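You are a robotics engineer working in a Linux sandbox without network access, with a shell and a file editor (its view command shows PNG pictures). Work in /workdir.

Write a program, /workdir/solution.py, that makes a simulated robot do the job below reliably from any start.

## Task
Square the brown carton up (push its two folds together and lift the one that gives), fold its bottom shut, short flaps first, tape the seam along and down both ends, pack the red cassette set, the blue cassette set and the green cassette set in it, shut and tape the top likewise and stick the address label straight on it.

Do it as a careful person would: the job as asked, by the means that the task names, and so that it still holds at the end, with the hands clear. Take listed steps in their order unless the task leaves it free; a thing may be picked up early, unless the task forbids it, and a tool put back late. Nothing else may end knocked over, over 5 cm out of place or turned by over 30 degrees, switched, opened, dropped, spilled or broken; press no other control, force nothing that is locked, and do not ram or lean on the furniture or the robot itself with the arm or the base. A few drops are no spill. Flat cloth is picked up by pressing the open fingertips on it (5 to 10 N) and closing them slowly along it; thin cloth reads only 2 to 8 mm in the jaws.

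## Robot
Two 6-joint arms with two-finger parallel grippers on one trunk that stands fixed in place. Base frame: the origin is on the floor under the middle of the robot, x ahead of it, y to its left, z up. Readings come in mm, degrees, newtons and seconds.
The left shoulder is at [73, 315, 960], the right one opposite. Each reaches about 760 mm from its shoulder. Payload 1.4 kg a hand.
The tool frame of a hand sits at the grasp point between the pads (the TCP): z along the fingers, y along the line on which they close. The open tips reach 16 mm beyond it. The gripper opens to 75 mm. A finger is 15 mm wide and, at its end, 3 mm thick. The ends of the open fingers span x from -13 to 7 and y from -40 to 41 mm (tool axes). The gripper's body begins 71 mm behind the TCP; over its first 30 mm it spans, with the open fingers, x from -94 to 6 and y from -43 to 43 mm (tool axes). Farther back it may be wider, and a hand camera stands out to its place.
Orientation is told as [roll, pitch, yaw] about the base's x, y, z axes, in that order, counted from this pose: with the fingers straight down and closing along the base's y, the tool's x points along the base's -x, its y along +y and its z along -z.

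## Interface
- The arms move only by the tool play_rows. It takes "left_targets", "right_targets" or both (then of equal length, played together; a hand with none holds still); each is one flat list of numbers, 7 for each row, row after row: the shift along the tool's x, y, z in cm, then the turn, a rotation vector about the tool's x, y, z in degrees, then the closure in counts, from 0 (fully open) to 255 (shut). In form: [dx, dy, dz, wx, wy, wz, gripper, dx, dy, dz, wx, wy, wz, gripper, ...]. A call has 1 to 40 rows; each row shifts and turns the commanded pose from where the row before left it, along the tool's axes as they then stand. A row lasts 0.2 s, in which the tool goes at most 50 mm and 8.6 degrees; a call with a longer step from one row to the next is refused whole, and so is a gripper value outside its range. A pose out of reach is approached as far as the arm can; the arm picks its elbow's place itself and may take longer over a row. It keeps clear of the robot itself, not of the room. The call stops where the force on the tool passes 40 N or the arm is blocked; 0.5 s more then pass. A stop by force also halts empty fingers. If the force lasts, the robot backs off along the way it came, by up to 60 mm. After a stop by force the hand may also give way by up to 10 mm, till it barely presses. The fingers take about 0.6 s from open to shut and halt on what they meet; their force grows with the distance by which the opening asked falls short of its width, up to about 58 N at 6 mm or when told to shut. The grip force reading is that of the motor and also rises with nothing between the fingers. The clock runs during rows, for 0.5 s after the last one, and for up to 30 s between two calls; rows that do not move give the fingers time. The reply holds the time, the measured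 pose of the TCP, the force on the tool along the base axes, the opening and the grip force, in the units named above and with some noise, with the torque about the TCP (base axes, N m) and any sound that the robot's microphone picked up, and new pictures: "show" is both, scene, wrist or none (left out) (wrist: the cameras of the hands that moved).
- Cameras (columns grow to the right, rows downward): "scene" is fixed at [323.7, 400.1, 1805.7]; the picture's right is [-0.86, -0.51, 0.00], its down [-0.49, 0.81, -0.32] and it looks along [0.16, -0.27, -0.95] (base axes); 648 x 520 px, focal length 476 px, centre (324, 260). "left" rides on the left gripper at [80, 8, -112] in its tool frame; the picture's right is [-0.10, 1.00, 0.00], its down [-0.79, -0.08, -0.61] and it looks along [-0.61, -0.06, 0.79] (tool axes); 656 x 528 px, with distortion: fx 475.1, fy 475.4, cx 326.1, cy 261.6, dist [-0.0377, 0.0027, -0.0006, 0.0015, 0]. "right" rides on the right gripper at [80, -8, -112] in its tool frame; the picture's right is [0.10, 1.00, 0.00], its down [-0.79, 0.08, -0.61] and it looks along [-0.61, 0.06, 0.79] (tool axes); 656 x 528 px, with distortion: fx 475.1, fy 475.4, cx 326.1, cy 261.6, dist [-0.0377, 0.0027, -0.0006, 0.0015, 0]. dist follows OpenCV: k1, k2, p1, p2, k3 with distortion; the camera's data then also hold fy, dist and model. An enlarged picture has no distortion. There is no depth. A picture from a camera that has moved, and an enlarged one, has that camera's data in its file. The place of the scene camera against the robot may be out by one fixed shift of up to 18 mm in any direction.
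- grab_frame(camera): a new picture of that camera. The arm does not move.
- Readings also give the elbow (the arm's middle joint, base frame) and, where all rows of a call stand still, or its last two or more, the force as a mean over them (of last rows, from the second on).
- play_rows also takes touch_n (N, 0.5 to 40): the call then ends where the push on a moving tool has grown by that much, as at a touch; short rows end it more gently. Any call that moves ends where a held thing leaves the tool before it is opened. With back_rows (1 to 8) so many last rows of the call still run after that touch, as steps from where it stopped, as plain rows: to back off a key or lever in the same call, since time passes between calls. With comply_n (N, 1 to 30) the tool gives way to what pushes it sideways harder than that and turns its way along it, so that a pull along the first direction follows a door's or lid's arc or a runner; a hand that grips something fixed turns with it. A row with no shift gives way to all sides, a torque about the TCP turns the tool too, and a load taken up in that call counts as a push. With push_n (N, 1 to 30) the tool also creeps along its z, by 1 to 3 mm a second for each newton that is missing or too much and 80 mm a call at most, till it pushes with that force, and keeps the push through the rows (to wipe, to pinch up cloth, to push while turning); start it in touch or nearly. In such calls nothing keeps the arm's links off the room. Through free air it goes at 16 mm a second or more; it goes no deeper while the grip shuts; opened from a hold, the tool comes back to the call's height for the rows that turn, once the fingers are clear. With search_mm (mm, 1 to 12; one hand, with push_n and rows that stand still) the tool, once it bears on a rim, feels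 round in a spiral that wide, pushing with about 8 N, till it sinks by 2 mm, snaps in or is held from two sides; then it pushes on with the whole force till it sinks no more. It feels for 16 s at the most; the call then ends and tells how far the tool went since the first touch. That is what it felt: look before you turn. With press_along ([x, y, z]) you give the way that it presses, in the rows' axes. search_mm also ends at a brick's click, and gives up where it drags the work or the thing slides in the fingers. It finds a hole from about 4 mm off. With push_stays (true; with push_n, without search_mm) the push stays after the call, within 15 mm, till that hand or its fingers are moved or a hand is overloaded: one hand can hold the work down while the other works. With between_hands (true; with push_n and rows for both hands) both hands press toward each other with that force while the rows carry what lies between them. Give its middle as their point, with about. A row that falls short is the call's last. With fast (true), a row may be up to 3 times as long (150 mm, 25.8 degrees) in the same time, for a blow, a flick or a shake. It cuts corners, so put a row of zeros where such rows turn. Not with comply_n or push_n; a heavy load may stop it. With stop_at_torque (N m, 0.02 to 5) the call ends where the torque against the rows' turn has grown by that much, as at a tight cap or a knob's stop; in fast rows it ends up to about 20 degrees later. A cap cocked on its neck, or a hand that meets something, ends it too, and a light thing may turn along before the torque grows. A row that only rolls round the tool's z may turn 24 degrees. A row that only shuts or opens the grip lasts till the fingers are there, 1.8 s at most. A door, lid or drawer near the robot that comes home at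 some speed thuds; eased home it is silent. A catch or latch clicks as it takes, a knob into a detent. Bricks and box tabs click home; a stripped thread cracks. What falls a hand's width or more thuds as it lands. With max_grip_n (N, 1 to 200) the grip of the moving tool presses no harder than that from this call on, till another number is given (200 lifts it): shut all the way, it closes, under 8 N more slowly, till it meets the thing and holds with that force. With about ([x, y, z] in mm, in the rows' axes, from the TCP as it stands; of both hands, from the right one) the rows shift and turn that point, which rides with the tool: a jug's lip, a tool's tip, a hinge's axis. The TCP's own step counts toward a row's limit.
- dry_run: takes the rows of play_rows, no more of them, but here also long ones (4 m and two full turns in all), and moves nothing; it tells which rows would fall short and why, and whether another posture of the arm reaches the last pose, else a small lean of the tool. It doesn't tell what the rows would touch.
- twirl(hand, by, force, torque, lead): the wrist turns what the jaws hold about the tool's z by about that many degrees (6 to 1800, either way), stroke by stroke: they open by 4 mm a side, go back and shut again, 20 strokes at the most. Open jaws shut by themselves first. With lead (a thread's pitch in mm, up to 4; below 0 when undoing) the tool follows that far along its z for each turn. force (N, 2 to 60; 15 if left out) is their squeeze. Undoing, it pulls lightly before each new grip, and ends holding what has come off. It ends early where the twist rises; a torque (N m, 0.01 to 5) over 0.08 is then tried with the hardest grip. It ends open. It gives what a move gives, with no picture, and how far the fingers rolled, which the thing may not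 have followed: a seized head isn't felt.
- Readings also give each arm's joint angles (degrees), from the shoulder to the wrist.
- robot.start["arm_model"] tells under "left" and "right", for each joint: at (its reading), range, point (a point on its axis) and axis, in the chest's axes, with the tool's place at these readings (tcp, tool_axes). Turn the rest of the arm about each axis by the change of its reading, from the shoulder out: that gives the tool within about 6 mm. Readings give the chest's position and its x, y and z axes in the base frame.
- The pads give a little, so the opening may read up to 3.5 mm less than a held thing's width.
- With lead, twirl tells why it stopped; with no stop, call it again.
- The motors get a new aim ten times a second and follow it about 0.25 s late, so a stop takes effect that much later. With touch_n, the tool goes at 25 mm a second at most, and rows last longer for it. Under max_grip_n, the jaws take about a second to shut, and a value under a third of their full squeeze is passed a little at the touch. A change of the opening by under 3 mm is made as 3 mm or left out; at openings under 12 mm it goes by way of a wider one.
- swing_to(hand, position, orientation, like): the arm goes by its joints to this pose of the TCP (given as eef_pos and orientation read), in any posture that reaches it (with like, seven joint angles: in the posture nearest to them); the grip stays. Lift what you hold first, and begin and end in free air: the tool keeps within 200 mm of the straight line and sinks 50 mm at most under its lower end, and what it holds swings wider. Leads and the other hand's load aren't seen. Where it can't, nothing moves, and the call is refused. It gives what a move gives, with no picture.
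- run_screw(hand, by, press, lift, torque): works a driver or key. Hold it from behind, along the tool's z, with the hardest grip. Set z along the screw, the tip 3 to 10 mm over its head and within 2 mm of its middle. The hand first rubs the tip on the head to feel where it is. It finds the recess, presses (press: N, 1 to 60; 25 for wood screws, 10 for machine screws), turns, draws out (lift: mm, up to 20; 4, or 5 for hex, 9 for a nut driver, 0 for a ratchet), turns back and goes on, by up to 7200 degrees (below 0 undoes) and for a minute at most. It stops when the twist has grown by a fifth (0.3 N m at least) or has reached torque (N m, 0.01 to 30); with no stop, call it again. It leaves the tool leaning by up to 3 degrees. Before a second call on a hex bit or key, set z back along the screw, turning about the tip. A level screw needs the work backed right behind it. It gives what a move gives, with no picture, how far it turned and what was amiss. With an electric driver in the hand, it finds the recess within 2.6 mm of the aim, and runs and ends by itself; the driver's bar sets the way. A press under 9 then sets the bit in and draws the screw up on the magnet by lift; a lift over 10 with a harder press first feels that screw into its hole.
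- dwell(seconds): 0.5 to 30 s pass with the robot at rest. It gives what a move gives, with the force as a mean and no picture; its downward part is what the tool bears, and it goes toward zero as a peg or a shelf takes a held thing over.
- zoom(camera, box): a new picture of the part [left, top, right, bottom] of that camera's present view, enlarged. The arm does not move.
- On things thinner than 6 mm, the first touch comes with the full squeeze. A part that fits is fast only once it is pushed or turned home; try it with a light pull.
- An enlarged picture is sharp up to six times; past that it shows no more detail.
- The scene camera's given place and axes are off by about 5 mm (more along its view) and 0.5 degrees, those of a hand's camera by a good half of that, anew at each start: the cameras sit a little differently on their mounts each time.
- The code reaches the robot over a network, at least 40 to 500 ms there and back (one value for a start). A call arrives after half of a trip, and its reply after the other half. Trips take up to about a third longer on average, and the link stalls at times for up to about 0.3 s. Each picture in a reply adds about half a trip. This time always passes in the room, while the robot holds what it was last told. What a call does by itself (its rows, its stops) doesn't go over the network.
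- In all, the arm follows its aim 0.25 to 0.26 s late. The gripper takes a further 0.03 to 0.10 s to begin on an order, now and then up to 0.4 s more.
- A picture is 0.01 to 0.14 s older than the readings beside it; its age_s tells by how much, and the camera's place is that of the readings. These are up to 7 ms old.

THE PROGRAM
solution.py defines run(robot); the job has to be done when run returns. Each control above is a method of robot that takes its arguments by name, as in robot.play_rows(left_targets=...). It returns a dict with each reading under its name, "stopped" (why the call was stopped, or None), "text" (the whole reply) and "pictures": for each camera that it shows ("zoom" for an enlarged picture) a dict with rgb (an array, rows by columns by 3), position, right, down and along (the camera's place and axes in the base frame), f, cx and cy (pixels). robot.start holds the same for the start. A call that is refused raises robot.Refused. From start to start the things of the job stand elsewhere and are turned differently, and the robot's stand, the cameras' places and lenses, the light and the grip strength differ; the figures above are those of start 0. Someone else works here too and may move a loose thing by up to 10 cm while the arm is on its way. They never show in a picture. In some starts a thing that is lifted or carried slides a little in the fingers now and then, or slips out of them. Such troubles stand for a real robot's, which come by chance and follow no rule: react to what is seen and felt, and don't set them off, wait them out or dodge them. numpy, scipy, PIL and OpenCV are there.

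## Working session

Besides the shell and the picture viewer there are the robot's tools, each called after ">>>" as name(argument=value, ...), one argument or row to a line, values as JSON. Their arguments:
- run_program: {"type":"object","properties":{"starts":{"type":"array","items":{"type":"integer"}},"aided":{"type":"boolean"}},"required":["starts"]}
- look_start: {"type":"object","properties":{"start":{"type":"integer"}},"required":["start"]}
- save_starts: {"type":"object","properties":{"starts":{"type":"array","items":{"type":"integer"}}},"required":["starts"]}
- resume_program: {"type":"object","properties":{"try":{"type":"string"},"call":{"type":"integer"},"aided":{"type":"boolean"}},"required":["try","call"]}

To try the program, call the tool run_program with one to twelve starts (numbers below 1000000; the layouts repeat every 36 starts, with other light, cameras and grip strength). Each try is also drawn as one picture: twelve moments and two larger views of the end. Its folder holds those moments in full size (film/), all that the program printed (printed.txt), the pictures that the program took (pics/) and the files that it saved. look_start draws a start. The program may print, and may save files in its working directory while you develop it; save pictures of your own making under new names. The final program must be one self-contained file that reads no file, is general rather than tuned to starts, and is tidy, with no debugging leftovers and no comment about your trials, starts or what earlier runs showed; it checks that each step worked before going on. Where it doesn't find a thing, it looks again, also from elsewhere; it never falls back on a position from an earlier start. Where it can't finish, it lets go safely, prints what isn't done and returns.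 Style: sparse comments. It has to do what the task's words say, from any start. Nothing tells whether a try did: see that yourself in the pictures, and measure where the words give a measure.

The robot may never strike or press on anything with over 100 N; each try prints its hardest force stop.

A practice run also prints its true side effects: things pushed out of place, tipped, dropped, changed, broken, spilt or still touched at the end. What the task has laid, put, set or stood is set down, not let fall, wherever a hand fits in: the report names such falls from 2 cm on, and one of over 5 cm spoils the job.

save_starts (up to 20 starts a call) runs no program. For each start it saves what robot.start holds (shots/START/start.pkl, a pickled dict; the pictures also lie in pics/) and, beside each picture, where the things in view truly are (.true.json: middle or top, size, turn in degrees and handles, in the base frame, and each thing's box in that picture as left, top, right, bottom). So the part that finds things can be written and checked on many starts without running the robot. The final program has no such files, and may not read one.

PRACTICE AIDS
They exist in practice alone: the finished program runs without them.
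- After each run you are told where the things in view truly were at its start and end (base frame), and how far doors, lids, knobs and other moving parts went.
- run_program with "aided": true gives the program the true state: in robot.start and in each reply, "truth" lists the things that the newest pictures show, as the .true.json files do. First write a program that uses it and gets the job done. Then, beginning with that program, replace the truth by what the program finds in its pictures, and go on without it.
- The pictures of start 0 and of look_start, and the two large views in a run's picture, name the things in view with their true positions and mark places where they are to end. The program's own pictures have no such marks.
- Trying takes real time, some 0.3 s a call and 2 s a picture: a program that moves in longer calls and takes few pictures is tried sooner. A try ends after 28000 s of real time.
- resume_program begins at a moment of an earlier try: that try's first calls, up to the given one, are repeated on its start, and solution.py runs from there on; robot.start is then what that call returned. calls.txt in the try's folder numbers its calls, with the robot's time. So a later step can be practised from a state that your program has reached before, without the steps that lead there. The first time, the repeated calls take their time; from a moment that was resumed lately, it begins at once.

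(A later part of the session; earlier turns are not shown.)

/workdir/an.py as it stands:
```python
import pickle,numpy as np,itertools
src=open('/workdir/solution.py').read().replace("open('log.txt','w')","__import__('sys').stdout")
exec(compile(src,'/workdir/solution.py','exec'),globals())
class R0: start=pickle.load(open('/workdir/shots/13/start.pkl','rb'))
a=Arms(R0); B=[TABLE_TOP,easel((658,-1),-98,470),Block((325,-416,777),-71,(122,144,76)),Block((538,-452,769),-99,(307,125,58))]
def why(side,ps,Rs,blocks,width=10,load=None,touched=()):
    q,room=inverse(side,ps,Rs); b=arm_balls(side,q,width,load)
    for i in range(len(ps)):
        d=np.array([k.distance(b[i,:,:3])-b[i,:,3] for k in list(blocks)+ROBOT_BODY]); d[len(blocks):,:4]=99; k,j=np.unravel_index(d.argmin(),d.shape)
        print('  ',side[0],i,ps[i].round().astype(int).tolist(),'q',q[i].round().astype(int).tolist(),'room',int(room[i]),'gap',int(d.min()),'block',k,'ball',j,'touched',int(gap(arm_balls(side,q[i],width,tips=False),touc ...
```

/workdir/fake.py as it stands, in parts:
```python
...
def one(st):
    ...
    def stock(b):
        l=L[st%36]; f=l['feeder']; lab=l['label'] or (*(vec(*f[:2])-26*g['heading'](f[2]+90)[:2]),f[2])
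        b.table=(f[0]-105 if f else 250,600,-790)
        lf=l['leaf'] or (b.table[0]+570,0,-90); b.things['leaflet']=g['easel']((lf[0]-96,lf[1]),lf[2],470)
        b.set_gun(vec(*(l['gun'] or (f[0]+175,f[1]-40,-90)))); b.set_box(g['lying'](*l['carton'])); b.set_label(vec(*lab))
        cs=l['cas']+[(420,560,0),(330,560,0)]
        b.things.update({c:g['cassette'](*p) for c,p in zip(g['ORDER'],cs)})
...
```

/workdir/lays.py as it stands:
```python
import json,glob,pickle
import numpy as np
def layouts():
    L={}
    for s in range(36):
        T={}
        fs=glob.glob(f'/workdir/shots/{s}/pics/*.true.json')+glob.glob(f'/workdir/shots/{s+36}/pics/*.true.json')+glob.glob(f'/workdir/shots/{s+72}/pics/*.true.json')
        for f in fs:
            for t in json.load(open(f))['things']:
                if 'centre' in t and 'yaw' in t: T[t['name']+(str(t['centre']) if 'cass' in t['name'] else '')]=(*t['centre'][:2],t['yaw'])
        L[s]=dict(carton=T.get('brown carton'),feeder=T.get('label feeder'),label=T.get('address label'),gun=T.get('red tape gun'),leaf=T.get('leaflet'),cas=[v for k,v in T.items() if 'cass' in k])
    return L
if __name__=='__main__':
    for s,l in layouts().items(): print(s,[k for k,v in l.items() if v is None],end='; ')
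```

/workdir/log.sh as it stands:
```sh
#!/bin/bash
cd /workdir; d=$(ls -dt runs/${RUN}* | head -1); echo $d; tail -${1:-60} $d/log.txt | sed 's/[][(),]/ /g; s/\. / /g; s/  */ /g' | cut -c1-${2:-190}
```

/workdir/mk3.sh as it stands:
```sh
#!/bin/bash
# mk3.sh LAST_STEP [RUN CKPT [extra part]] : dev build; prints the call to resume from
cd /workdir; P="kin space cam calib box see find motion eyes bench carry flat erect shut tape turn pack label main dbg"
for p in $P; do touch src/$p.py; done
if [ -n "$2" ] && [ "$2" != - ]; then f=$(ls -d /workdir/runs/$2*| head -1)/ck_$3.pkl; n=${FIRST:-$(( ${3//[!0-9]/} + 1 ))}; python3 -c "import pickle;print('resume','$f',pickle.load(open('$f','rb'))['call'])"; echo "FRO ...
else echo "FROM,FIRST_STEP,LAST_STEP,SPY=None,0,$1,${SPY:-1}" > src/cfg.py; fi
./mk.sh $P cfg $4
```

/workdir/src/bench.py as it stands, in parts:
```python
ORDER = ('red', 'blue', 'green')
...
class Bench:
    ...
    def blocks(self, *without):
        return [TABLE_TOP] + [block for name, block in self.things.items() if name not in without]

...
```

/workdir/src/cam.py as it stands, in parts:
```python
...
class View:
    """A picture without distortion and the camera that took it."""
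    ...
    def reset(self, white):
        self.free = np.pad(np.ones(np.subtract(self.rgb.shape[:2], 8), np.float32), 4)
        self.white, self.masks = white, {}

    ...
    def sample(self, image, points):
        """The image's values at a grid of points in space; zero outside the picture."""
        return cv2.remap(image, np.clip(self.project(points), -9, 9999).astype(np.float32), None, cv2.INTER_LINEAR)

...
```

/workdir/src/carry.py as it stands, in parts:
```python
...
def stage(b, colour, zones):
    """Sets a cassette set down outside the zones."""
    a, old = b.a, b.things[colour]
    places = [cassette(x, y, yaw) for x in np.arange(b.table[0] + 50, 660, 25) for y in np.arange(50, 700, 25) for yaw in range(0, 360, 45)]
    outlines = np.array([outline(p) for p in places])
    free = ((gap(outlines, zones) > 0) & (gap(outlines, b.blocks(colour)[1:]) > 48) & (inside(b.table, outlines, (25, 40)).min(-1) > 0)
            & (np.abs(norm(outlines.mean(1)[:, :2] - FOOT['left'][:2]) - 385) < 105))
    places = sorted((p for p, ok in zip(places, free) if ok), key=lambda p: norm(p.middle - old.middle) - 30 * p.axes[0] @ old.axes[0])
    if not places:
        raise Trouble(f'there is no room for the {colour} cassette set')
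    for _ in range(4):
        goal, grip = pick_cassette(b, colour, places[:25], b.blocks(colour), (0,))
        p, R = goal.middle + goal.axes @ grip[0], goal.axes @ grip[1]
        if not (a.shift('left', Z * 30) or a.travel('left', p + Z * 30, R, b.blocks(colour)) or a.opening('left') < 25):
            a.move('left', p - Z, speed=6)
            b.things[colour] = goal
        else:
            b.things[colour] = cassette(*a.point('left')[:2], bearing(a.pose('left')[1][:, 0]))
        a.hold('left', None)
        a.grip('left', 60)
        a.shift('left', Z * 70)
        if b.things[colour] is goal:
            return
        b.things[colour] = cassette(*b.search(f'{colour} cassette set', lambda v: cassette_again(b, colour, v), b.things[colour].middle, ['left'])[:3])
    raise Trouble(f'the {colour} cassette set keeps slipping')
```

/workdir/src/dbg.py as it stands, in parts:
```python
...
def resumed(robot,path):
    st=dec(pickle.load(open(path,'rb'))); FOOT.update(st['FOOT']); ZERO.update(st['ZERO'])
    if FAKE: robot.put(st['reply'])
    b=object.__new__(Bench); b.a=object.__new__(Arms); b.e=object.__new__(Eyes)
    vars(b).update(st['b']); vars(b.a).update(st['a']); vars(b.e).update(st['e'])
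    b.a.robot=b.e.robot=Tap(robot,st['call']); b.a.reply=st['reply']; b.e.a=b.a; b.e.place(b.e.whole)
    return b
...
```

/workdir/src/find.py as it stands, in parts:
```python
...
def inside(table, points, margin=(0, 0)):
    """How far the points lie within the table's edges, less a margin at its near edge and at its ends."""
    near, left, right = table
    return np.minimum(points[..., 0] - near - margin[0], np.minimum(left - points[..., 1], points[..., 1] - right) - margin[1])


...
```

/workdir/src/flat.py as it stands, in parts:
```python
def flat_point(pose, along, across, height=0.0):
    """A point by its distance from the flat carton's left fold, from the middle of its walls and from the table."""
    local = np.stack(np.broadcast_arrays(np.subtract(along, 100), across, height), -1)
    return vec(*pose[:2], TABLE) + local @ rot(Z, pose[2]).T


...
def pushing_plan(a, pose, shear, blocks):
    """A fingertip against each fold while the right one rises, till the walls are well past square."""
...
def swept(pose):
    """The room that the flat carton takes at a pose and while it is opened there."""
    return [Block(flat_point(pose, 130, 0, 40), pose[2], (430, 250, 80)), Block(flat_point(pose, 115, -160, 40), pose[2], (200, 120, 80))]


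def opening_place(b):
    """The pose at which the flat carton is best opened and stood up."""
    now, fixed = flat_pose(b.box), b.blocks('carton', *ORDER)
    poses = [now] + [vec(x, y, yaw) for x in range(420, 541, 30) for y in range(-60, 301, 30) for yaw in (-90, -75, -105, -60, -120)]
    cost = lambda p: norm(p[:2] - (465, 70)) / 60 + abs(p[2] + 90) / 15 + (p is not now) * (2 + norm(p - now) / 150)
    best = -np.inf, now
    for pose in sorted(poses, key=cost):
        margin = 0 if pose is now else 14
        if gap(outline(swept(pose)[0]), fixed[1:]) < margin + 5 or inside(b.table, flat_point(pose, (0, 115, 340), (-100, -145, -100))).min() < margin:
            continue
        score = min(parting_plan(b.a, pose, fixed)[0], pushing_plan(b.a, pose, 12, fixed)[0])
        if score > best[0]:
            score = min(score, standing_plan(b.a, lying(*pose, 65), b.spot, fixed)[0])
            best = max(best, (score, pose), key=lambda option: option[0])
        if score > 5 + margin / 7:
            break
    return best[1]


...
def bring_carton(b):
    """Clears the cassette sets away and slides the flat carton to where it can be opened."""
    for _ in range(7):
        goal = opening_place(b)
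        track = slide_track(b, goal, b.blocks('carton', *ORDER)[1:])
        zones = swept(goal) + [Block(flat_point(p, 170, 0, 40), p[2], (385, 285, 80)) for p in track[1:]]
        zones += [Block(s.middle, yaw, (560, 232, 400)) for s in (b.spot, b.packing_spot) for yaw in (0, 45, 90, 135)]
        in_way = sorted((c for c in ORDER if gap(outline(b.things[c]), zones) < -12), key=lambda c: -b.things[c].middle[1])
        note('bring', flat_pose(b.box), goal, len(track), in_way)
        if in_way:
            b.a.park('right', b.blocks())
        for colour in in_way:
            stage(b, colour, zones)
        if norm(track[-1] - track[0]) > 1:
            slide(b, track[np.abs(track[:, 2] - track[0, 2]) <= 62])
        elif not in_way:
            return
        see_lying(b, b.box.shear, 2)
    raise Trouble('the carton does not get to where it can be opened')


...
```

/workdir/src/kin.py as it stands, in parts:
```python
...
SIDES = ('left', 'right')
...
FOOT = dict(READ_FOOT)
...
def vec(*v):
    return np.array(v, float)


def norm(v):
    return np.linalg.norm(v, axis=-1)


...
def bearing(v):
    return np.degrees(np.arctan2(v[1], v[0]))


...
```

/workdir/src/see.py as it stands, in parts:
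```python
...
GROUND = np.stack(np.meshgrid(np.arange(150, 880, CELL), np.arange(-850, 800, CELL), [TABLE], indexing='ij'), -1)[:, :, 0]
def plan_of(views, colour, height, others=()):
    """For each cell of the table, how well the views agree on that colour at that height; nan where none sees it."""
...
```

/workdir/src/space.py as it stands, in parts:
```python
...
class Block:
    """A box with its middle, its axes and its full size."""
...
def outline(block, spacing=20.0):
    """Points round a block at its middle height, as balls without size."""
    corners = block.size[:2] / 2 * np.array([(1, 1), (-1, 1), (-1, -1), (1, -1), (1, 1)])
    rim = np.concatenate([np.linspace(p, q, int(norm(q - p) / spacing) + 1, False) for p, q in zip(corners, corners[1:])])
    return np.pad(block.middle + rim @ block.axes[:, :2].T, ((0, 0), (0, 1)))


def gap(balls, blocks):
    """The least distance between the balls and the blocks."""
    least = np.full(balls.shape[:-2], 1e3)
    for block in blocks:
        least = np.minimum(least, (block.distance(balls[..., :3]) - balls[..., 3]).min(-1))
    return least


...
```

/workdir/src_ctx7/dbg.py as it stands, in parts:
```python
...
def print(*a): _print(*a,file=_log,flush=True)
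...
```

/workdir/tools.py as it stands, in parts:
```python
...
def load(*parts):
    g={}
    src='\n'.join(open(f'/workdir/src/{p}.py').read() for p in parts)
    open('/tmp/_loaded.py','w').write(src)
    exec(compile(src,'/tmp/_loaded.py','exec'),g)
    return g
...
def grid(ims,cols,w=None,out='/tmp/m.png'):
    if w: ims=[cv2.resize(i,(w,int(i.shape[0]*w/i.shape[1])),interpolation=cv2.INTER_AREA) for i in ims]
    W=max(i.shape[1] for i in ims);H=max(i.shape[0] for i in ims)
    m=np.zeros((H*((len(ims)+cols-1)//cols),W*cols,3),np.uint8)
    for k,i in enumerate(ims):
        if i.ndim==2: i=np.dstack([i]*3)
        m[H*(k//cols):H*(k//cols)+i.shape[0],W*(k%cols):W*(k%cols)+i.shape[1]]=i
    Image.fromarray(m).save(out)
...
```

```bash
cd /workdir && cat > t7.py <<'E'
from an import *
FAKE=False
b=resumed(R0,'/workdir/runs/058_start13/ck_1.pkl')
for k,v in b.things.items(): print(k,v.middle.round(),round(bearing(v.axes[:,0])),v.size)
print(b.table)
pose=vec(450,60,-90)
for bl in (b.blocks('carton',*ORDER),b.blocks('carton','blue')):
    s,pl,an=pushing_plan(b.a,pose,12,bl); print(s)
    for side in SIDES: why(side,pl[side][0][::4],pl[side][1][::4],bl[1:],0,touched=bl[:1])
E
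python3 t7.py
```

```text
leaflet [764. -48. 831.] -99 [470. 125. 325.]
gun [ 524. -459.  769.] -100 [310. 128.  58.]
carton [481.  -5. 746.] -88 [347.9  12.9 240. ]
feeder [ 307. -425.  778.] -72 [122. 144.  76.]
red [329. 401. 776.] 99 [112.  37.  72.]
blue [340. 209. 776.] 173 [112.  37.  72.]
green [502. 338. 776.] 64 [112.  37.  72.]
(np.float64(222.5), np.float64(635.0), np.float64(-790.0))
14.0
   l 0 [450, 171, 759] q [10, 52, 86, 40, 72, 11] room 49 gap 99 block 3 ball 0 touched 35
   l 1 [450, 171, 759] q [10, 52, 86, 40, 72, 11] room 49 gap 99 block 3 ball 0 touched 35
   l 2 [450, 171, 759] q [10, 52, 86, 40, 72, 11] room 49 gap 99 block 3 ball 0 touched 35
   l 3 [450, 173, 758] q [7, 52, 88, 37, 64, 8] room 51 gap 99 block 3 ball 0 touched 32
   l 4 [450, 176, 757] q [3, 54, 88, 35, 53, 4] room 52 gap 99 block 3 ball 0 touched 27
   l 5 [450, 178, 755] q [0, 58, 87, 35, 43, 0] room 42 gap 99 block 3 ball 0 touched 22
   l 6 [450, 180, 752] q [-3, 63, 84, 38, 32, -5] room 32 gap 99 block 3 ball 0 touched 13
   r 0 [447, -185, 775] q [16, 42, 97, 32, 93, 16] room 58 gap 87 block 1 ball 18 touched 53
   r 1 [447, -172, 811] q [18, 39, 93, 39, 93, 18] room 51 gap 99 block 3 ball 0 touched 90
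   r 2 [447, -149, 843] q [21, 38, 87, 46, 93, 21] room 44 gap 99 block 3 ball 0 touched 121
   r 3 [447, -118, 867] q [25, 39, 80, 53, 94, 24] room 37 gap 99 block 3 ball 0 touched 145
   r 4 [447, -71, 883] q [29, 42, 71, 58, 92, 29] room 31 gap 99 block 3 ball 0 touched 161
   r 5 [447, -30, 882] q [30, 42, 73, 51, 83, 30] room 33 gap 99 block 3 ball 0 touched 159
   r 6 [447, 8, 867] q [31, 43, 77, 39, 73, 32] room 38 gap 99 block 3 ball 0 touched 140
-18.782320370812855
   l 0 [450, 171, 759] q [10, 52, 86, 40, 72, 11] room 49 gap 43 block 4 ball 20 touched 35
   l 1 [450, 171, 759] q [10, 52, 86, 40, 72, 11] room 49 gap 43 block 4 ball 20 touched 35
   l 2 [450, 171, 759] q [10, 52, 86, 40, 72, 11] room 49 gap 43 block 4 ball 20 touched 35
   l 3 [450, 173, 758] q [7, 52, 88, 37, 64, 8] room 51 gap 32 block 4 ball 20 touched 32
   l 4 [450, 176, 757] q [3, 54, 88, 35, 53, 4] room 52 gap 20 block 4 ball 25 touched 27
   l 5 [450, 178, 755] q [0, 58, 87, 35, 43, 0] room 42 gap -3 block 4 ball 25 touched 22
   l 6 [450, 180, 752] q [-3, 63, 84, 38, 32, -5] room 32 gap -25 block 4 ball 25 touched 13
   r 0 [447, -185, 775] q [16, 42, 97, 32, 93, 16] room 58 gap 87 block 1 ball 18 touched 53
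   r 1 [447, -172, 811] q [18, 39, 93, 39, 93, 18] room 51 gap 99 block 5 ball 0 touched 90
   r 2 [447, -149, 843] q [21, 38, 87, 46, 93, 21] room 44 gap 99 block 5 ball 0 touched 121
   r 3 [447, -118, 867] q [25, 39, 80, 53, 94, 24] room 37 gap 99 block 5 ball 0 touched 145
   r 4 [447, -71, 883] q [29, 42, 71, 58, 92, 29] room 31 gap 99 block 5 ball 0 touched 161
   r 5 [447, -30, 882] q [30, 42, 73, 51, 83, 30] room 33 gap 99 block 5 ball 0 touched 159
   r 6 [447, 8, 867] q [31, 43, 77, 39, 73, 32] room 38 gap 99 block 5 ball 0 touched 140
```

```bash
cd /workdir && cat > t7.py <<'E'
from an import *
from lays import layouts
L=layouts(); T={}
for s in range(36):
    st=pickle.load(open(f'shots/{s}/start.pkl','rb')); v=View(st['pictures']['scene'],'scene'); v.reset(vec(150,145,130))
    pts=GROUND[40:86:3,80:250:3]; seen=v.sample(v.rgb,pts).reshape(-1,3); v.reset(np.median(seen[seen.min(1)>0.75*np.percentile(seen.min(1),85)],0))
    g=np.nan_to_num(plan_of([v],'paper',0))>.5; xs,ys=GROUND[:,0,0],GROUND[0,:,1]
    near=np.argmax(g[:,np.abs(ys)<450].mean(1)>.12); e=ys[ndimage.binary_opening(g[near+50:near+100].mean(0)>.4,np.ones(5))]
    T[s]=(xs[near],e.max(),e.min()); l=L[s]; r=lambda p:None if p is None else ' '.join('%d'%x for x in p)
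    print(s,'T',r(T[s]),'|C',r(l['carton']),'|G',r(l['gun']),'|F',r(l['feeder']),'|',' ; '.join(r(c) for c in l['cas']))
pickle.dump(T,open('tables.pkl','wb'))
E
python3 t7.py
```

```text
0 T 325 740 -685 |C 515 100 -90 |G None |F 481 -280 -90 | 440 303 75 ; 551 343 -7 ; 500 453 -170
1 T 320 405 -850 |C 506 -178 -76 |G None |F 464 -549 -78 | 363 -212 -79 ; 665 12 102 ; 513 108 -135
2 T 185 725 -445 |C 332 62 -83 |G None |F None | 292 254 -165 ; 414 362 10 ; 336 498 -124
3 T 280 675 -725 |C 409 80 -81 |G None |F 382 -313 -75 | 423 222 -180 ; 484 311 -7 ; 551 417 -30
4 T 230 645 -615 |C 406 -96 17 |G 576 -428 -94 |F 394 -421 -102 | 507 121 -166 ; 522 195 177 ; 324 311 40
5 T 150 635 -550 |C 437 33 -3 |G None |F 387 -207 -101 | 431 241 172 ; 541 329 86 ; 377 378 -100
6 T 150 685 -455 |C 478 142 -105 |G None |F 398 -166 -112 | 486 301 6 ; 508 391 -14 ; 370 483 64
7 T 235 620 -735 |C None |G None |F 443 -398 -112 | 532 156 -6 ; 611 258 -171 ; 463 408 -111
8 T 155 695 -710 |C 465 146 -150 |G None |F None | 276 320 -85 ; 501 380 121 ; 346 448 -25
9 T 175 695 -695 |C 380 98 -86 |G None |F 375 -261 -87 | 518 291 -29 ; 512 481 123 ; 387 351 -68
10 T 150 735 -575 |C 515 100 -90 |G None |F 481 -280 -90 | 570 335 9 ; 392 260 41 ; 571 432 152
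11 T 325 720 -590 |C 497 55 -79 |G 638 -336 -103 |F 423 -277 -88 | 456 328 -143 ; 584 310 128 ; 626 459 -24
12 T 245 640 -490 |C 365 -26 -50 |G None |F 315 -378 -99 | 515 198 36 ; 485 329 64 ; 365 204 5
13 T 150 635 -780 |C 487 71 -88 |G None |F 330 -416 -71 | 334 405 -81 ; 346 212 174 ; 508 344 -116
14 T 225 640 -715 |C 506 40 -93 |G None |F 486 -268 -101 | 473 209 176 ; 449 292 26 ; 668 323 89
15 T 235 790 -500 |C 415 150 -90 |G 557 -254 -85 |F 381 -230 -90 | 420 315 2 ; 340 389 -14 ; 378 522 9
16 T 150 260 -485 |C 400 91 -59 |G None |F 408 -316 -61 | 430 268 174 ; 462 382 -8 ; 597 387 89
17 T 150 795 -610 |C 452 169 -89 |G None |F 481 -230 -90 | 557 363 79 ; 423 397 -167 ; 551 512 145
18 T 180 595 -785 |C 468 -88 -84 |G None |F 447 -413 -75 | 522 87 174 ; 561 179 -25 ; 573 341 -50
19 T 230 500 -590 |C 430 36 -121 |G 548 -354 -90 |F 396 -350 -95 | 380 225 -14 ; 346 319 178 ; 474 342 -128
20 T 150 740 -675 |C 442 92 -95 |G None |F 415 -291 -98 | 628 250 -145 ; 464 300 72 ; 499 453 58
21 T 150 635 -725 |C 444 7 -114 |G None |F 404 -370 -91 | 482 385 165 ; 401 276 -82 ; 508 199 -7
22 T 230 685 -670 |C None |G 557 -354 -85 |F 381 -330 -90 | 366 229 177 ; 506 328 38 ; 396 439 82
23 T 285 685 -715 |C 453 59 -101 |G 594 -343 -80 |F 424 -307 -90 | 423 223 14 ; 599 237 95 ; 470 366 -107
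24 T 235 580 -500 |C 349 130 -71 |G None |F 387 -274 -92 | 541 336 108 ; 379 317 -24 ; 406 455 62
25 T 150 740 -540 |C 490 52 -92 |G None |F 405 -306 -113 | 382 279 -84 ; 552 309 20 ; 572 446 102
26 T 240 795 -615 |C 440 122 -80 |G 563 -283 -110 |F 363 -247 -87 | 503 311 6 ; 369 325 -115 ; 516 554 154
27 T 185 715 -290 |C 354 116 -89 |G None |F None | 425 267 -2 ; 276 290 156 ; 395 423 -52
28 T 190 455 -720 |C 326 65 -73 |G None |F 311 -335 -76 | 435 303 23 ; 272 329 89 ; 454 444 -175
29 T 225 500 -580 |C 427 121 -98 |G 533 -402 -64 |F 320 -297 -102 | 362 287 1 ; 529 328 172 ; 355 428 33
30 T 180 610 -530 |C 391 55 -97 |G 484 -347 -100 |F 304 -271 -93 | 516 342 -129 ; 327 272 -54 ; 277 486 -122
31 T 190 655 -410 |C 427 40 -93 |G None |F 304 -279 -112 | 421 233 174 ; 293 251 122 ; 376 421 -166
32 T 190 695 -670 |C 365 100 -90 |G 507 -304 -85 |F 331 -280 -90 | 431 311 -128 ; 246 271 -126 ; 374 481 114
33 T 180 735 -590 |C 455 147 -128 |G 545 -329 -84 |F 278 -201 -83 | 263 234 -149 ; 279 441 160 ; 465 360 47
34 T 250 705 -700 |C 444 56 -14 |G 571 -290 -90 |F 382 -265 -63 | 444 229 174 ; 340 294 -6 ; 403 457 -63
35 T 205 690 -730 |C 371 56 -90 |G None |F 354 -308 -94 | 326 248 -93 ; 468 240 -71 ; 369 408 114
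```

```bash
cd /workdir && python3 - <<'E'
s=open('src/flat.py').read()
s=s.replace('''    return [Block(flat_point(pose, 130, 0, 40), pose[2], (430, 250, 80)), Block(flat_point(pose, 115, -160, 40), pose[2], (200, 120, 80))]
''','''    return [Block(flat_point(pose, along, across, 40), pose[2], (*size, 80))
            for along, across, size in ((130, 0, (430, 250)), (115, -160, (200, 120)), (-100, 0, (200, 240)))]
''')
s=s.replace('''    cost = lambda p: norm(p[:2] - (465, 70)) / 60 + abs(p[2] + 90) / 15 + (p is not now) * (2 + norm(p - now) / 150)
''','''    sets = np.array([outline(b.things[c]) for c in ORDER])
    cost = lambda p: (norm(p[:2] - (465, 70)) / 60 + abs(p[2] + 90) / 15 + (p is not now) * (2 + norm(p - now) / 150)
                      + (gap(sets, swept(p)) < 0).sum() * (0.7 + max(0, p[1] + 520 - b.table[1]) / 30))
''')
s=s.replace("for y in range(-60, 301, 30)","for y in range(-90, 301, 30)")
s=s.replace('''        zones += [Block(s.middle, yaw, (560, 232, 400)) for s in (b.spot, b.packing_spot) for yaw in (0, 45, 90, 135)]
''','''        zones += [Block(s.middle, yaw, (430, 178, 400)) for s in (b.spot, b.packing_spot) for yaw in (0, 45, 90, 135)]
''')
open('src/flat.py','w').write(s)
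s=open('src/carry.py').read()
s=s.replace('''    free = ((gap(outlines, zones) > 0) & (gap(outlines, b.blocks(colour)[1:]) > 48) & (inside(b.table, outlines, (25, 40)).min(-1) > 0)
            & (np.abs(norm(outlines.mean(1)[:, :2] - FOOT['left'][:2]) - 385) < 105))
    places = sorted((p for p, ok in zip(places, free) if ok), key=lambda p: norm(p.middle - old.middle) - 30 * p.axes[0] @ old.axes[0])
''','''    free = ((gap(outlines, zones) > 0) & (gap(outlines, b.blocks(colour)[1:]) > 36) & (inside(b.table, outlines, (15, 25)).min(-1) > 0)
            & (np.abs(norm(outlines.mean(1)[:, :2] - FOOT['left'][:2]) - 365) < 120))
    places = sorted((p for p, ok in zip(places, free) if ok), key=lambda p: norm(p.middle - old.middle) - 30 * p.axes[0] @ old.axes[0])
''')
s=s.replace("places[:25]","places[:12] + places[12::5][:20]")
open('src/carry.py','w').write(s)
s=open('fake.py').read()
s=s.replace("b.table=(f[0]-105 if f else 250,600,-790)","b.table=(f[0]-105,max(c[1] for c in l['cas'])+200,-790)")
s=s.replace("l=L[st%36]; f=l['feeder'];","l=L[st%36]; l['carton']=l['carton'] or (450,20,-90); f=l['feeder'] or (l['carton'][0]-20,l['carton'][1]-380,-90);")
open('fake.py','w').write(s)
E
./mk3.sh 2 058 1; OMP_NUM_THREADS=1 python3 fake.py 13 | tail -30
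```

```text
resume /workdir/runs/058_start13/ck_1.pkl 94
>> 2 open the carton
bring [479.2  65.1 -88.4] [480.  90. -90.] 4 (green blue)
pick green 6 [ 0.  0. 26.] [ 0.  0. -1.] 15.0 10.3
pick blue 0 [ 0.  0. 26.] [ 0.  0. -1.] 15.0 15.0
slide 13.7 [479.2  65.1 -88.4] [480.  90. -90.]
moved? [0. 0. 0.] 1.0 500.0
bring [480.  90. -90.] [480.  90. -90.] 3 ()
part 9.2 [ 0.18  0.68 -0.71] [ 0.33 -0.   -0.95]
moved? [0. 0. 0.] 1.0 500.0
ledge -0.5 6.3 -1.1 [   0.1 -112.    -1.6]
ledge -0.5 7.5 0.1 [   0.1 -110.    -0.4]
ledge -0.5 8.7 1.3 [   0.1 -108.     0.8]
ledge -0.5 9.9 2.5 [   0.2 -106.     2. ]
under -0.8 [332.4 -14.8   0.2] [   0.9 -122.6   -6. ]
bring [480.  90. -90.] [480.  90. -90.] 3 ()
push 13.0 ([-0.   -0.31 -0.95] [ 0.34 -0.   -0.94])
moved? [0. 0. 0.] 1.0 500.0

13 ok 11s cpu 273s sim 0 !!
```

>>> resume_program(
  try="058_start13",
  call=94,
  aided=true,
)

```text
start 13: the program ran to its end; ended at 711 s after 452 calls; force stops 0; side effects: none; picture: runs/059_start13/film.png
truly, at the start (base frame, mm): brown carton middle [487.0, 71.0, 742.0], turned -88.0 degrees; cassette set middle [334.0, 405.0, 776.0], turned -81.0 degrees; brown carton inside top [444.0, 70.0, 813.0], turned -88.0 degrees; cassette set middle [346.0, 212.0, 776.0], turned 174.0 degrees; cassette set middle [508.0, 344.0, 776.0], turned -116.0 degrees; address label middle [305.0, -424.0, 815.0], turned -71.0 degrees; brown carton back bottom flap middle [408.0, -72.0, 751.0], turned to 0.0 degrees (shut 90.0, open 0.0); brown carton front bottom flap middle [403.0, 68.0, 742.0], turned to 0.0 degrees (shut 90.0, open 0.0); brown carton left bottom flap middle [406.0, 98.0, 748.0], turned to 0.0 degrees (shut 90.0, open 0.0); brown carton back wall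 middle [492.0, -68.0, 751.0], turned to 178.0 degrees (shut 90.0, open 0.0); brown carton left wall middle [485.0, 102.0, 748.0], turned to 2.0 degrees (shut 90.0, open 0.0); brown carton back top flap middle [576.0, -65.0, 751.0], turned to 0.0 degrees (shut 90.0, open 0.0); brown carton front top flap middle [570.0, 75.0, 742.0], turned to 0.0 degrees (shut 90.0, open 0.0); brown carton left top flap middle [565.0, 105.0, 748.0], turned to 0.0 degrees (shut 90.0, open 0.0); label feeder middle [330.0, -416.0, 777.0], turned -71.0 degrees
truly, at the end (base frame, mm): brown carton middle [508.0, 142.0, 742.0], turned -94.0 degrees; cassette set middle [334.0, 405.0, 776.0], turned -81.0 degrees; brown carton inside top [466.0, 145.0, 814.0], turned -94.0 degrees; cassette set middle [354.0, 530.0, 776.0], turned -180.0 degrees; cassette set middle [479.0, 478.0, 776.0], turned -90.0 degrees; brown carton left bottom flap middle [431.0, 178.0, 748.0], turned to 0.3 degrees (shut 90.0, open 0.0); brown carton front bottom flap middle [425.0, 148.0, 742.0], turned to -0.5 degrees (shut 90.0, open 0.0); brown carton back bottom flap middle [414.0, 9.0, 751.0], turned to 0.5 degrees (shut 90.0, open 0.0); brown carton right wall middle [495.0, -28.0, 744.0], turned to 2.0 degrees (shut 90.0, open 0.0); brown carton back wall middle [497.0, 2.0, 751.0], turned to 178.0 degrees (shut 90.0, open 0.0); brown carton left wall middle [511.0, 172.0, 748.0], turned to 2.0 degrees (shut 90.0, open 0.0); brown carton right top flap middle [575.0, -34.0, 744.0], turned to 0.3 degrees (shut 90.0, open 0.0); brown carton back top flap middle [581.0, -4.0, 750.0], turned to 0.2 degrees (shut 90.0, open 0.0); brown carton left top flap middle [590.0, 165.0, 748.0], turned to -0.1 degrees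 (shut 90.0, open 0.0); brown carton front top flap middle [592.0, 135.0, 742.0], turned to 0.5 degrees (shut 90.0, open 0.0); label feeder middle [330.0, -416.0, 777.0], turned -71.0 degrees
truly, parts that move: brown carton back bottom flap turns from 90 (shut) to 0 (open) degrees: 0 at the start, 0 to 0.6 on the way, 0.5 at the end; brown carton front bottom flap turns from 90 (shut) to 0 (open) degrees: 0 at the start, -0.5 to 0.2 on the way, -0.5 at the end; brown carton left bottom flap turns from 90 (shut) to 0 (open) degrees: 0 at the start, 0 to 0.5 on the way, 0.3 at the end; brown carton back wall turns from 90 (shut) to 0 (open) degrees: 178 at the start, 178 to 178 on the way, 178 at the end; brown carton left wall turns from 90 (shut) to 0 (open) degrees: 2 at the start, 2 to 2 on the way, 2 at the end; brown carton back top flap turns from 90 (shut) to 0 (open) degrees: 0 at the start, 0 to 0.6 on the way, 0.2 at the end; brown carton front top flap turns from 90 (shut) to 0 (open) degrees: 0 at the start, 0 to 0.8 on the way, 0.5 at the end; brown carton left top flap turns from 90 (shut) to 0 (open) degrees: 0 at the start, -0.5 to 0.4 on the way, -0.1 at the end
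```

```bash
cd /workdir && RUN=059 ./log.sh 70 170
```

```text
runs/059_start13
moved? -0.3 4 -0.2 0.9 1790
 seen 480.7 6.7 747.1 -90.0 2.8 0 0 0 0 | W 2.0 489.5 14 746.5 -89.0 0 
bring 480.7 76.6 -90 480 90 -90 3 
slide 13.7 480.7 76.6 -90 480 90 -90 
moved? 0.2 2.6 -0.2 0.9 1570
 seen 479.7 17.2 747.9 -89.2 3.5 0 0 0 0 | W 2.0 487.5 23 746.5 -89.0 0 
bring 478.7 87.1 -89.2 478.7 87.1 -89.2 3 
part 9.2 0.17 0.69 -0.71 0.33 0 -0.95 
moved? -0.92 -0.21 -0.48 1.0 1850
ledge 4.1 6.3 3.2 -1.5 -112.3 7.3 
under 7.5 336.7 -14 7.8 0.4 -114.6 6.4 
 #213 lifted W 2.0 492 24 746.5 -89.0 0 l -13 0 -7 0 0 8 0.0 r -1 0 3 0 0 -1 0.0 
 seen 484.2 18.4 748.1 -89.7 3.6 0 0 0 0 | W 2.0 492 24 746.5 -89.0 0 
bring 483.8 88.2 -89.7 483.8 88.2 -89.7 5 
part 9.2 0.18 0.68 -0.71 0.33 0 -0.95 
moved? -1.1 -0.3 -0.8 1.0 1880
ledge 4.2 6.3 2.8 -1.3 -113 7 
under 7.2 337 -14.1 7.8 -0.3 -114.5 6.4 
 #259 lifted W 2.0 496 24 746.5 -90.0 0 l -14 0 -8 0 0 8 0.0 r 1 2 1 0 0 -1 0.0 
 seen 487.4 19 747.5 -90.8 3.2 0 0 0 0 | W 2.0 495.5 24 746.5 -90.0 0 
bring 488.4 88.9 -90.8 488.4 88.9 -90.8 5 
part 9.2 0.19 0.68 -0.71 0.33 -0 -0.95 
moved? -1.5 -0.6 -0.3 1.0 1880
ledge 3.8 6.3 3.3 -1.5 -113.2 7.1 
under 7.6 336.9 -14 7.9 -0.8 -115 6.5 
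 #303 lifted W 2.0 500 29 746.5 -90.0 0 l -14 -2 -8 0 1 8 0.0 r 0 1 3 0 0 -1 0.0 
 seen 492 23.2 748.1 -90.2 3.6 0 0 0 0 | W 2.0 500 29 746.5 -90.0 0 
bring 492.2 93.1 -90.2 492.2 93.1 -90.2 5 
part 10.0 0.36 0.61 -0.71 0.33 -0 -0.95 
moved? -1.4 0.2 -0.8 1.0 1810
ledge 3.8 6.3 3.3 0.1 -111.6 7.1 
under 7.5 336.5 -16.5 7.8 1 -113.1 6.3 
 #352 lifted W 2.0 506 46 746.5 -90.0 0 l -10 -1 -5 0 1 5 0.0 r -3 -1 0 0 0 -1 0.0 
 seen 497.8 40.8 748 -90.3 3.5 0 0 0 0 | W 2.0 506 46 746.5 -90.0 0 
bring 498.2 110.6 -90.3 498.2 110.6 -90.3 5 green 
pick green 0 0 0 26 0 0 -1 14.5 11.3
 seen 497.6 39.6 748.1 -90.5 3.6 0 0 0 0 | W 2.0 506 46 746.5 -90.0 0 
bring 498.1 109.5 -90.5 498.1 109.5 -90.5 5 
part 10.0 0.36 0.61 -0.71 0.33 -0 -0.95 
moved? -1.1 0.2 -0.5 1.0 1810
ledge 3.0 6.3 4.0 -0.6 -113.2 6.9 
under 7.1 336.2 -14.3 7.9 -0 -114.3 5.9 
 #419 lifted W 2.0 511 65 746.5 -91.0 0 l -12 -2 -5 -1 0 9 0.0 r 1 1 2 0 0 -1 0.0 
 seen 502.9 60.1 747.9 -91.2 3.4 0 0 0 0 | W 2.0 511 65 746.5 -91.0 0 
bring 504.4 129.9 -91.2 480 90 -90 5 
slide 13.7 504.4 129.9 -91.2 480 90 -90 
moved? -0.14 0.44 0.38 1.0 1330
 seen 486.1 25.7 748.4 -92.0 3.9 0 0 0 0 | W 2.0 494.5 31 746.5 -91.0 0 
bring 488.4 95.5 -92 488.4 95.5 -92 3 
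part 10.0 0.37 0.6 -0.71 0.33 -0.01 -0.95 
moved? -0.94 0.3 -0.44 1.0 1790
ledge 4.0 6.3 3.2 0 -113.2 7.2 
under 7.2 336.3 -14 8.1 1.3 -115.1 6.5 
 #491 lifted W 2.0 497 50 746.5 -92.0 0 l -9 0 -5 0 1 6 0.0 r 0 1 1 0 0 -1 0.0 
 seen 488.9 44.8 748.2 -92.8 3.7 0 0 0 0 | W 2.0 497 50 746.5 -92.0 0 
bring 492.3 114.6 -92.8 492.3 114.6 -92.8 3 
part 10.0 0.38 0.59 -0.71 0.33 -0.02 -0.95 
moved? -0.76 -0.28 -0.74 1.0 1810
ledge 3.6 6.3 3.4 -1.9 -112.2 7 
under 7.2 337 -13.7 7.5 -0.9 -113.8 6.3 
 #536 lifted W 2.0 502.5 72 746.5 -94.0 0 l -11 -2 -5 0 0 8 0.0 r -2 2 3 0 0 -1 0.0 
 seen 494.5 67.2 747.9 -95.0 3.5 0 0 0 0 | W 2.0 502.5 72 746.5 -94.0 0 
Traceback most recent call last :
 File "solution.py" line 1920 in run
 note '>>' i name ; step b ; save b i 
 ~~~~^^^
 File "solution.py" line 1536 in open_carton
 raise Trouble 'the carton does not open' 
<run_path>.Trouble: the carton does not open
```

```bash
cd /workdir && ls runs/059_start13/pics | grep png | tr '\n' ' ' | cut -c1-1500; grep -n "" runs/059_start13/calls.txt | sed -n 165,215p | cut -c1-110 | awk 'NR%4==0'
```

```text
119_left.png 122_right.png 123_zoom.png 128_left.png 129_zoom.png 142_left.png 143_zoom.png 157_left.png 159_right.png 160_zoom.png 177_left.png 180_right.png 181_zoom.png 185_left.png 188_right.png 189_zoom.png 206_left.png 208_right.png 209_zoom.png 214_left.png 216_right.png 217_zoom.png 247_zoom.png 255_left.png 257_right.png 258_zoom.png 262_left.png 264_right.png 265_zoom.png 296_zoom.png 304_left.png 306_right.png 307_zoom.png 311_left.png 313_right.png 314_zoom.png 343_zoom.png 351_left.png 353_right.png 354_zoom.png 358_left.png 360_right.png 361_zoom.png 395_zoom.png 402_left.png 404_right.png 405_zoom.png 409_left.png 410_zoom.png 423_left.png 425_right.png 426_zoom.png 431_left.png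 433_right.png 434_zoom.png 465_zoom.png 472_left.png 474_right.png 475_zoom.png 480_left.png 482_right.png 483_zoom.png 499_left.png 501_right.png 502_zoom.png 507_left.png 509_right.png 510_zoom.png 540_zoom.png 547_left.png 549_right.png 550_zoom.png 554_left.png 556_right.png 557_zoom.png 586_zoom.png 593_left.png 595_right.png 596_zoom.png 
168:168 238.7 s play_rows
172:172 245.7 s play_rows
176:176 250.3 s dwell
180:180 257.5 s play_rows
184:184 259.9 s grab_frame
188:188 263.7 s play_rows
192:192 267.7 s play_rows
196:196 271.7 s play_rows
200:200 275.9 s play_rows
204:204 279.7 s play_rows
208:208 284.3 s play_rows
212:212 292.4 s play_rows
```

```bash
cd /workdir && tail -2 runs/059_start13/calls.txt; RUN=059 python3 - <<'E'
from tools import *
d='runs/059_start13/pics/'
ims=[]
for f in ('247_zoom','395_zoom','216_right','360_right'):
    im=(255*(np.array(Image.open(d+f+'.png').convert('RGB'))/255.)**.7).astype(np.uint8); cv2.putText(im,f,(4,22),0,.8,(255,255,0),2); ims.append(im)
grid(ims,2,620)
E
```

```text
545 710.9 s grab_frame
546 711.1 s zoom
```

View /tmp/m.png

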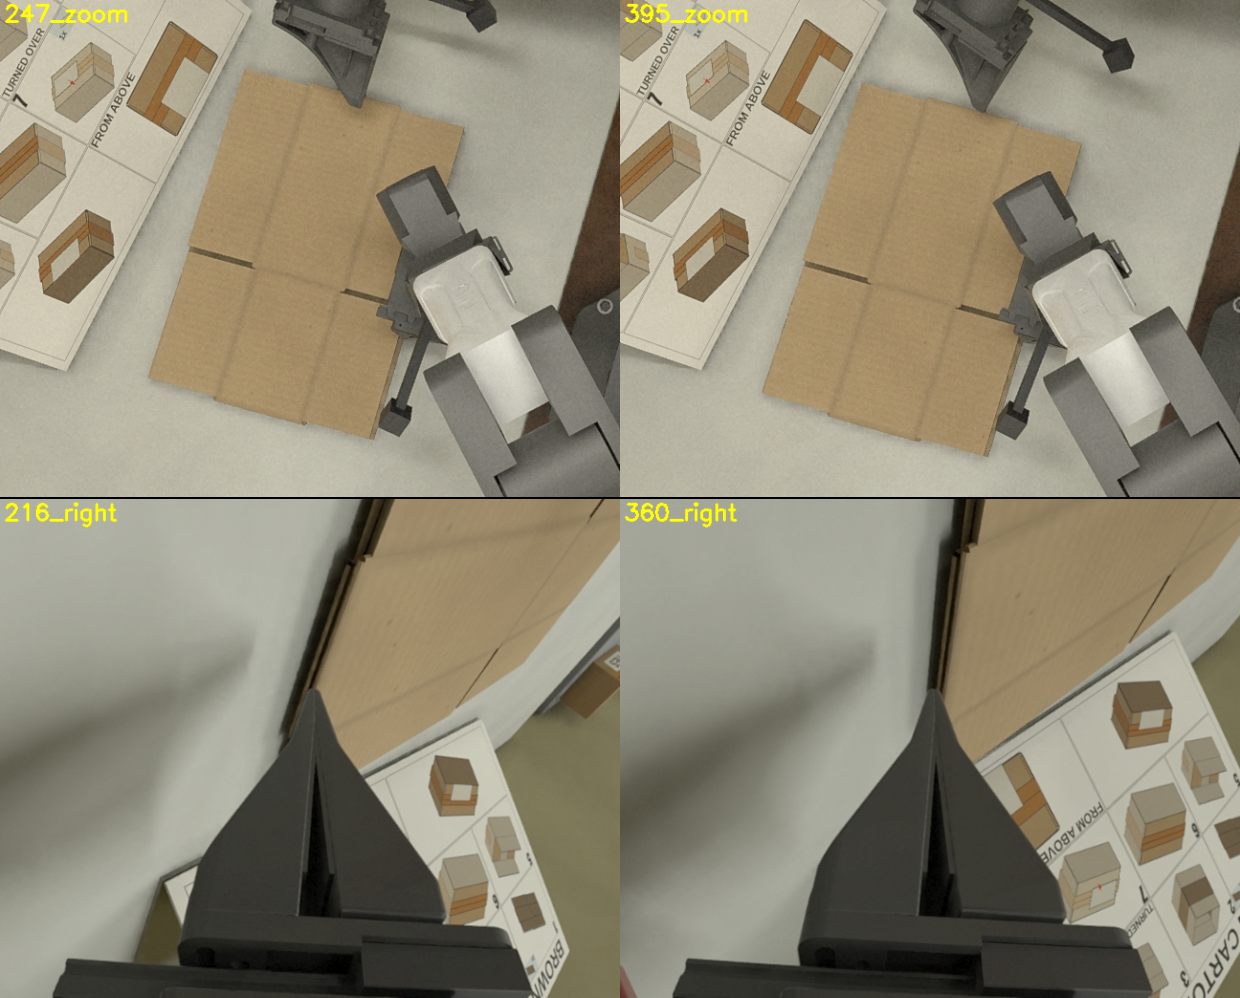

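```bash
cd /workdir && grep -n "def opening_plan" -A42 runs/058_start13/solution.py 2>/dev/null | head -10; ls runs/058_start13 runs/032*; grep -n "def open_carton" -B32 -A48 src_ctx7/steps.py | cut -c1-190
```

```text
1284:def opening_plan(a, pose, blocks):
1285-    """The left hand on the lowest flap's ledge and the right hand lifting the right fold: score and paths."""
1286-    yaw, part = pose[2], np.clip((LIFT - 40) / 60, 0, 1)
1287-    ways = np.array(list(itertools.product((-25, 0), (-30, -10, -50, 10), (70, -90), (-20, -45), (0, -50), (40, 55))), float).T[..., None]
1288-    across, azimuth, roll, last_azimuth, twist, last_tilt = ways
1289-    Rs = hand(yaw + 180 + azimuth + (last_azimuth - azimuth) * part, 45 + (last_tilt - 45) * part, roll + twist * part)
1290-    ps = lifting(pose, across, LIFT) - Rs @ TIP
1291-    near = flat_point(pose, 365, across, (6, 40)) - Rs[:, :2] @ TIP
1292-    score = a.score('right', np.hstack([near, ps[:, 3::6]]), np.hstack([Rs[:, :2], Rs[:, 3::6]]), 0, blocks[1:], blocks[:1], other=False)
1293-    plans = {'right': (np.minimum(score, 10) - np.abs(azimuth[:, 0] + 30) / 25 - (roll[:, 0] < 0), ps, Rs)}
runs/032_start13:
calls.txt
film
film.png
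log.txt
pics
printed.txt
solution.py

runs/058_start13:
calls.txt
ck_0.pkl
ck_1.pkl
film
film.png
log.txt
pics
printed.txt
solution.py
views.pkl
69-    a.play({'left': glide(a.aim['left'], (p + Z * 12, R)) + glide((p + Z * 12, R), (p - Z, R), 5)})
70-    a.load['left'] = None
71-    a.grip('left', 55)
72-    a.shift('left', Z * 70)
73-    return goal
74-
75-
76-def slide_flat(a, now, goal, blocks):
77-    """Presses on the flat carton with both hands and slides it from pose now toward pose goal."""
78-    track = [now] + glide(now, goal, 15, 4)
79-    P, A = np.array([t[0] for t in track]), np.array([t[1] for t in track])
80-    plans = {}
81-    for side, u in (('left', -70), ('right', 210)):
82-        Rs = hands(range(-60, 61, 30), (10, 25), range(-90, 91, 45))
83-        tips = P + A @ vec(u, 0, 12)
84-        ps = tips - (Rs @ TIP)[:, None]
85-        score = a.score(side, ps, np.repeat(Rs[:, None], len(P), 1), 0, blocks, other=False)
86-        best = np.argmax(score + 3 * Rs[:, 2, 2] * -1)
87-        plans[side] = tips, Rs[best]
88-        a.closure[side] = 255
89-        a.travel(side, ps[best, 0] + Z * 25, Rs[best], blocks)
90-    paths = {}
91-    for side, (tips, R) in plans.items():
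92-        a.shift(side, -Z * 12)
93-        level = a.feel(side, -Z, 25)[2] + 2
94-        paths[side] = [braced(side, vec(*t[:2], level - 2) - R @ TIP, R, -Z * 8) for t in tips]
95-        a.move(side, *paths[side][0], speed=5)
96-    a.play({s: p + [p[-1]] for s, p in paths.items()})
97-    print([(a.lag(s), a.force(s)) for s in SIDES])
98-    a.play({s: glide(a.aim[s], (a.aim[s][0] + Z * 50, a.aim[s][1]), 15) for s in SIDES}, show='scene')
99-
100-
101:def open_carton(a, c, u, blocks):
102-    v = np.cross(Z, u)
103-    at = lambda uu, vv, z=0.0: c + u * (uu - 100) + v * vv + Z * z
104-    lean = lambda t: hand(bearing(v), t, 90)
105-    flat = Block(at(170, 0, 6), bearing(u), (340, 240, 12))
106-    a.closure = {s: 255 for s in SIDES}
107-    a.travel('left', at(115, -135, 40) - lean(22) @ TIP, lean(22), blocks + [flat])
108-    a.shift('left', -Z * 24, speed=15)
109-    level = a.feel('left', -Z, 25)[2] - TABLE + 2
110-    for vv in (-135, -123):
111-        a.move('left', at(115, vv, level + 5.5) - lean(22) @ TIP, speed=6)
112-        a.settle('left', at(115, vv, level + 5.5), mask=Z)
113-    a.shift('left', v * 12, speed=4)
114-    a.feel('left', -Z, 12, step=3)
115-    tip = a.point('left')
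116-    a.move('left', *braced('left', tip + Z * 2 - lean(42) @ TIP, lean(42), -Z * 12), turn=3, about=TIP)
117-    R = hand(bearing(-u) - 30, 45, 70)
118-    a.travel('right', at(365, 0, 40) - R @ TIP, R, blocks + [flat])
119-    a.shift('right', -Z * 24, speed=15)
120-    level = a.feel('right', -Z, 25, step=4)[2] - TABLE + 1
121-    arc = lambda t: at(200, 0, level - 1) + (u * cos(t) + Z * sin(t)) * np.interp(t, [2, 30, 90], [134, 126, 110]) + (u * sin(t) - Z * cos(t)) * 4
122-    a.move('right', at(365, 0, level) - R @ TIP)
123-    a.move('right', at(334, 0, level) - R @ TIP, speed=8)
124-    a.play({'right': [(arc(t) - R @ TIP, R) for t in np.arange(4, 41, 3)]}, show='scene'); print(*ang(a.reply))
125-    over = hand(bearing(-u) - 20, 40, 20)
126-    turn = glide((arc(40), R), (arc(40), over), steps=14)
127-    a.play({'right': [(arc(t) - T @ TIP, T) for t, (_, T) in zip(np.linspace(44, 100, 14), turn)]}, show='scene'); print(*ang(a.reply))
128-    a.play({'right': [(arc(t) - over @ TIP, over) for t in [*np.arange(105, 146, 5), *[145] * 8]]}, show='scene'); print(*ang(a.reply), a.force('right'))
129-    a.play({'right': [(arc(t) - over @ TIP, over) for t in np.arange(140, 59, -8)]}, show='scene'); print(*ang(a.reply))
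130-    a.shift('left', Z * 12 - v * 8, speed=5)
131-    a.shift('left', Z * 30 - v * 30)
132-
133-
134-def best_pair(a, plans, width, count=8):
135-    """Of each hand's (score, positions, axes), the best two paths on which the arms stay apart."""
136-    tops = {s: np.argsort(-plans[s][0])[:count] for s in SIDES}
137-    balls = {s: arm_balls(s, inverse(s, plans[s][1][i], plans[s][2][i])[0][:, ::-max(1, plans[s][1].shape[1] // 6)], width[s]) for s, i in tops.items()}
138-    apart = np.array([gap_between(b, balls['right']).min(-1) for b in balls['left']])
139-    left, right = (plans[s][0][tops[s]] for s in SIDES)
140-    total = np.minimum(np.minimum.outer(left, right), (apart - 12) / 2) + 0.05 * np.add.outer(left, right)
141-    best = np.unravel_index(np.argmax(total), total.shape)
142-    print('pair', total[best], left[best[0]], right[best[1]], apart[best])
143-    return {s: (plans[s][1][tops[s][i]], plans[s][2][tops[s][i]]) for s, i in zip(SIDES, best)}
144-
145-
146-def stand_up(a, box, spot, blocks):
147-    """Pinches the upper bottom flap of the lying carton, turns it up and sets the carton down lengthwise at spot."""
148-    level = box.axes[:, 0] * np.sign(box.axes[1, 0])
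149-    flap, flaps = (1, np.sign(box.axes[2, 1])), [(i, s) for i in (0, 1) for s in (1, -1)]
```

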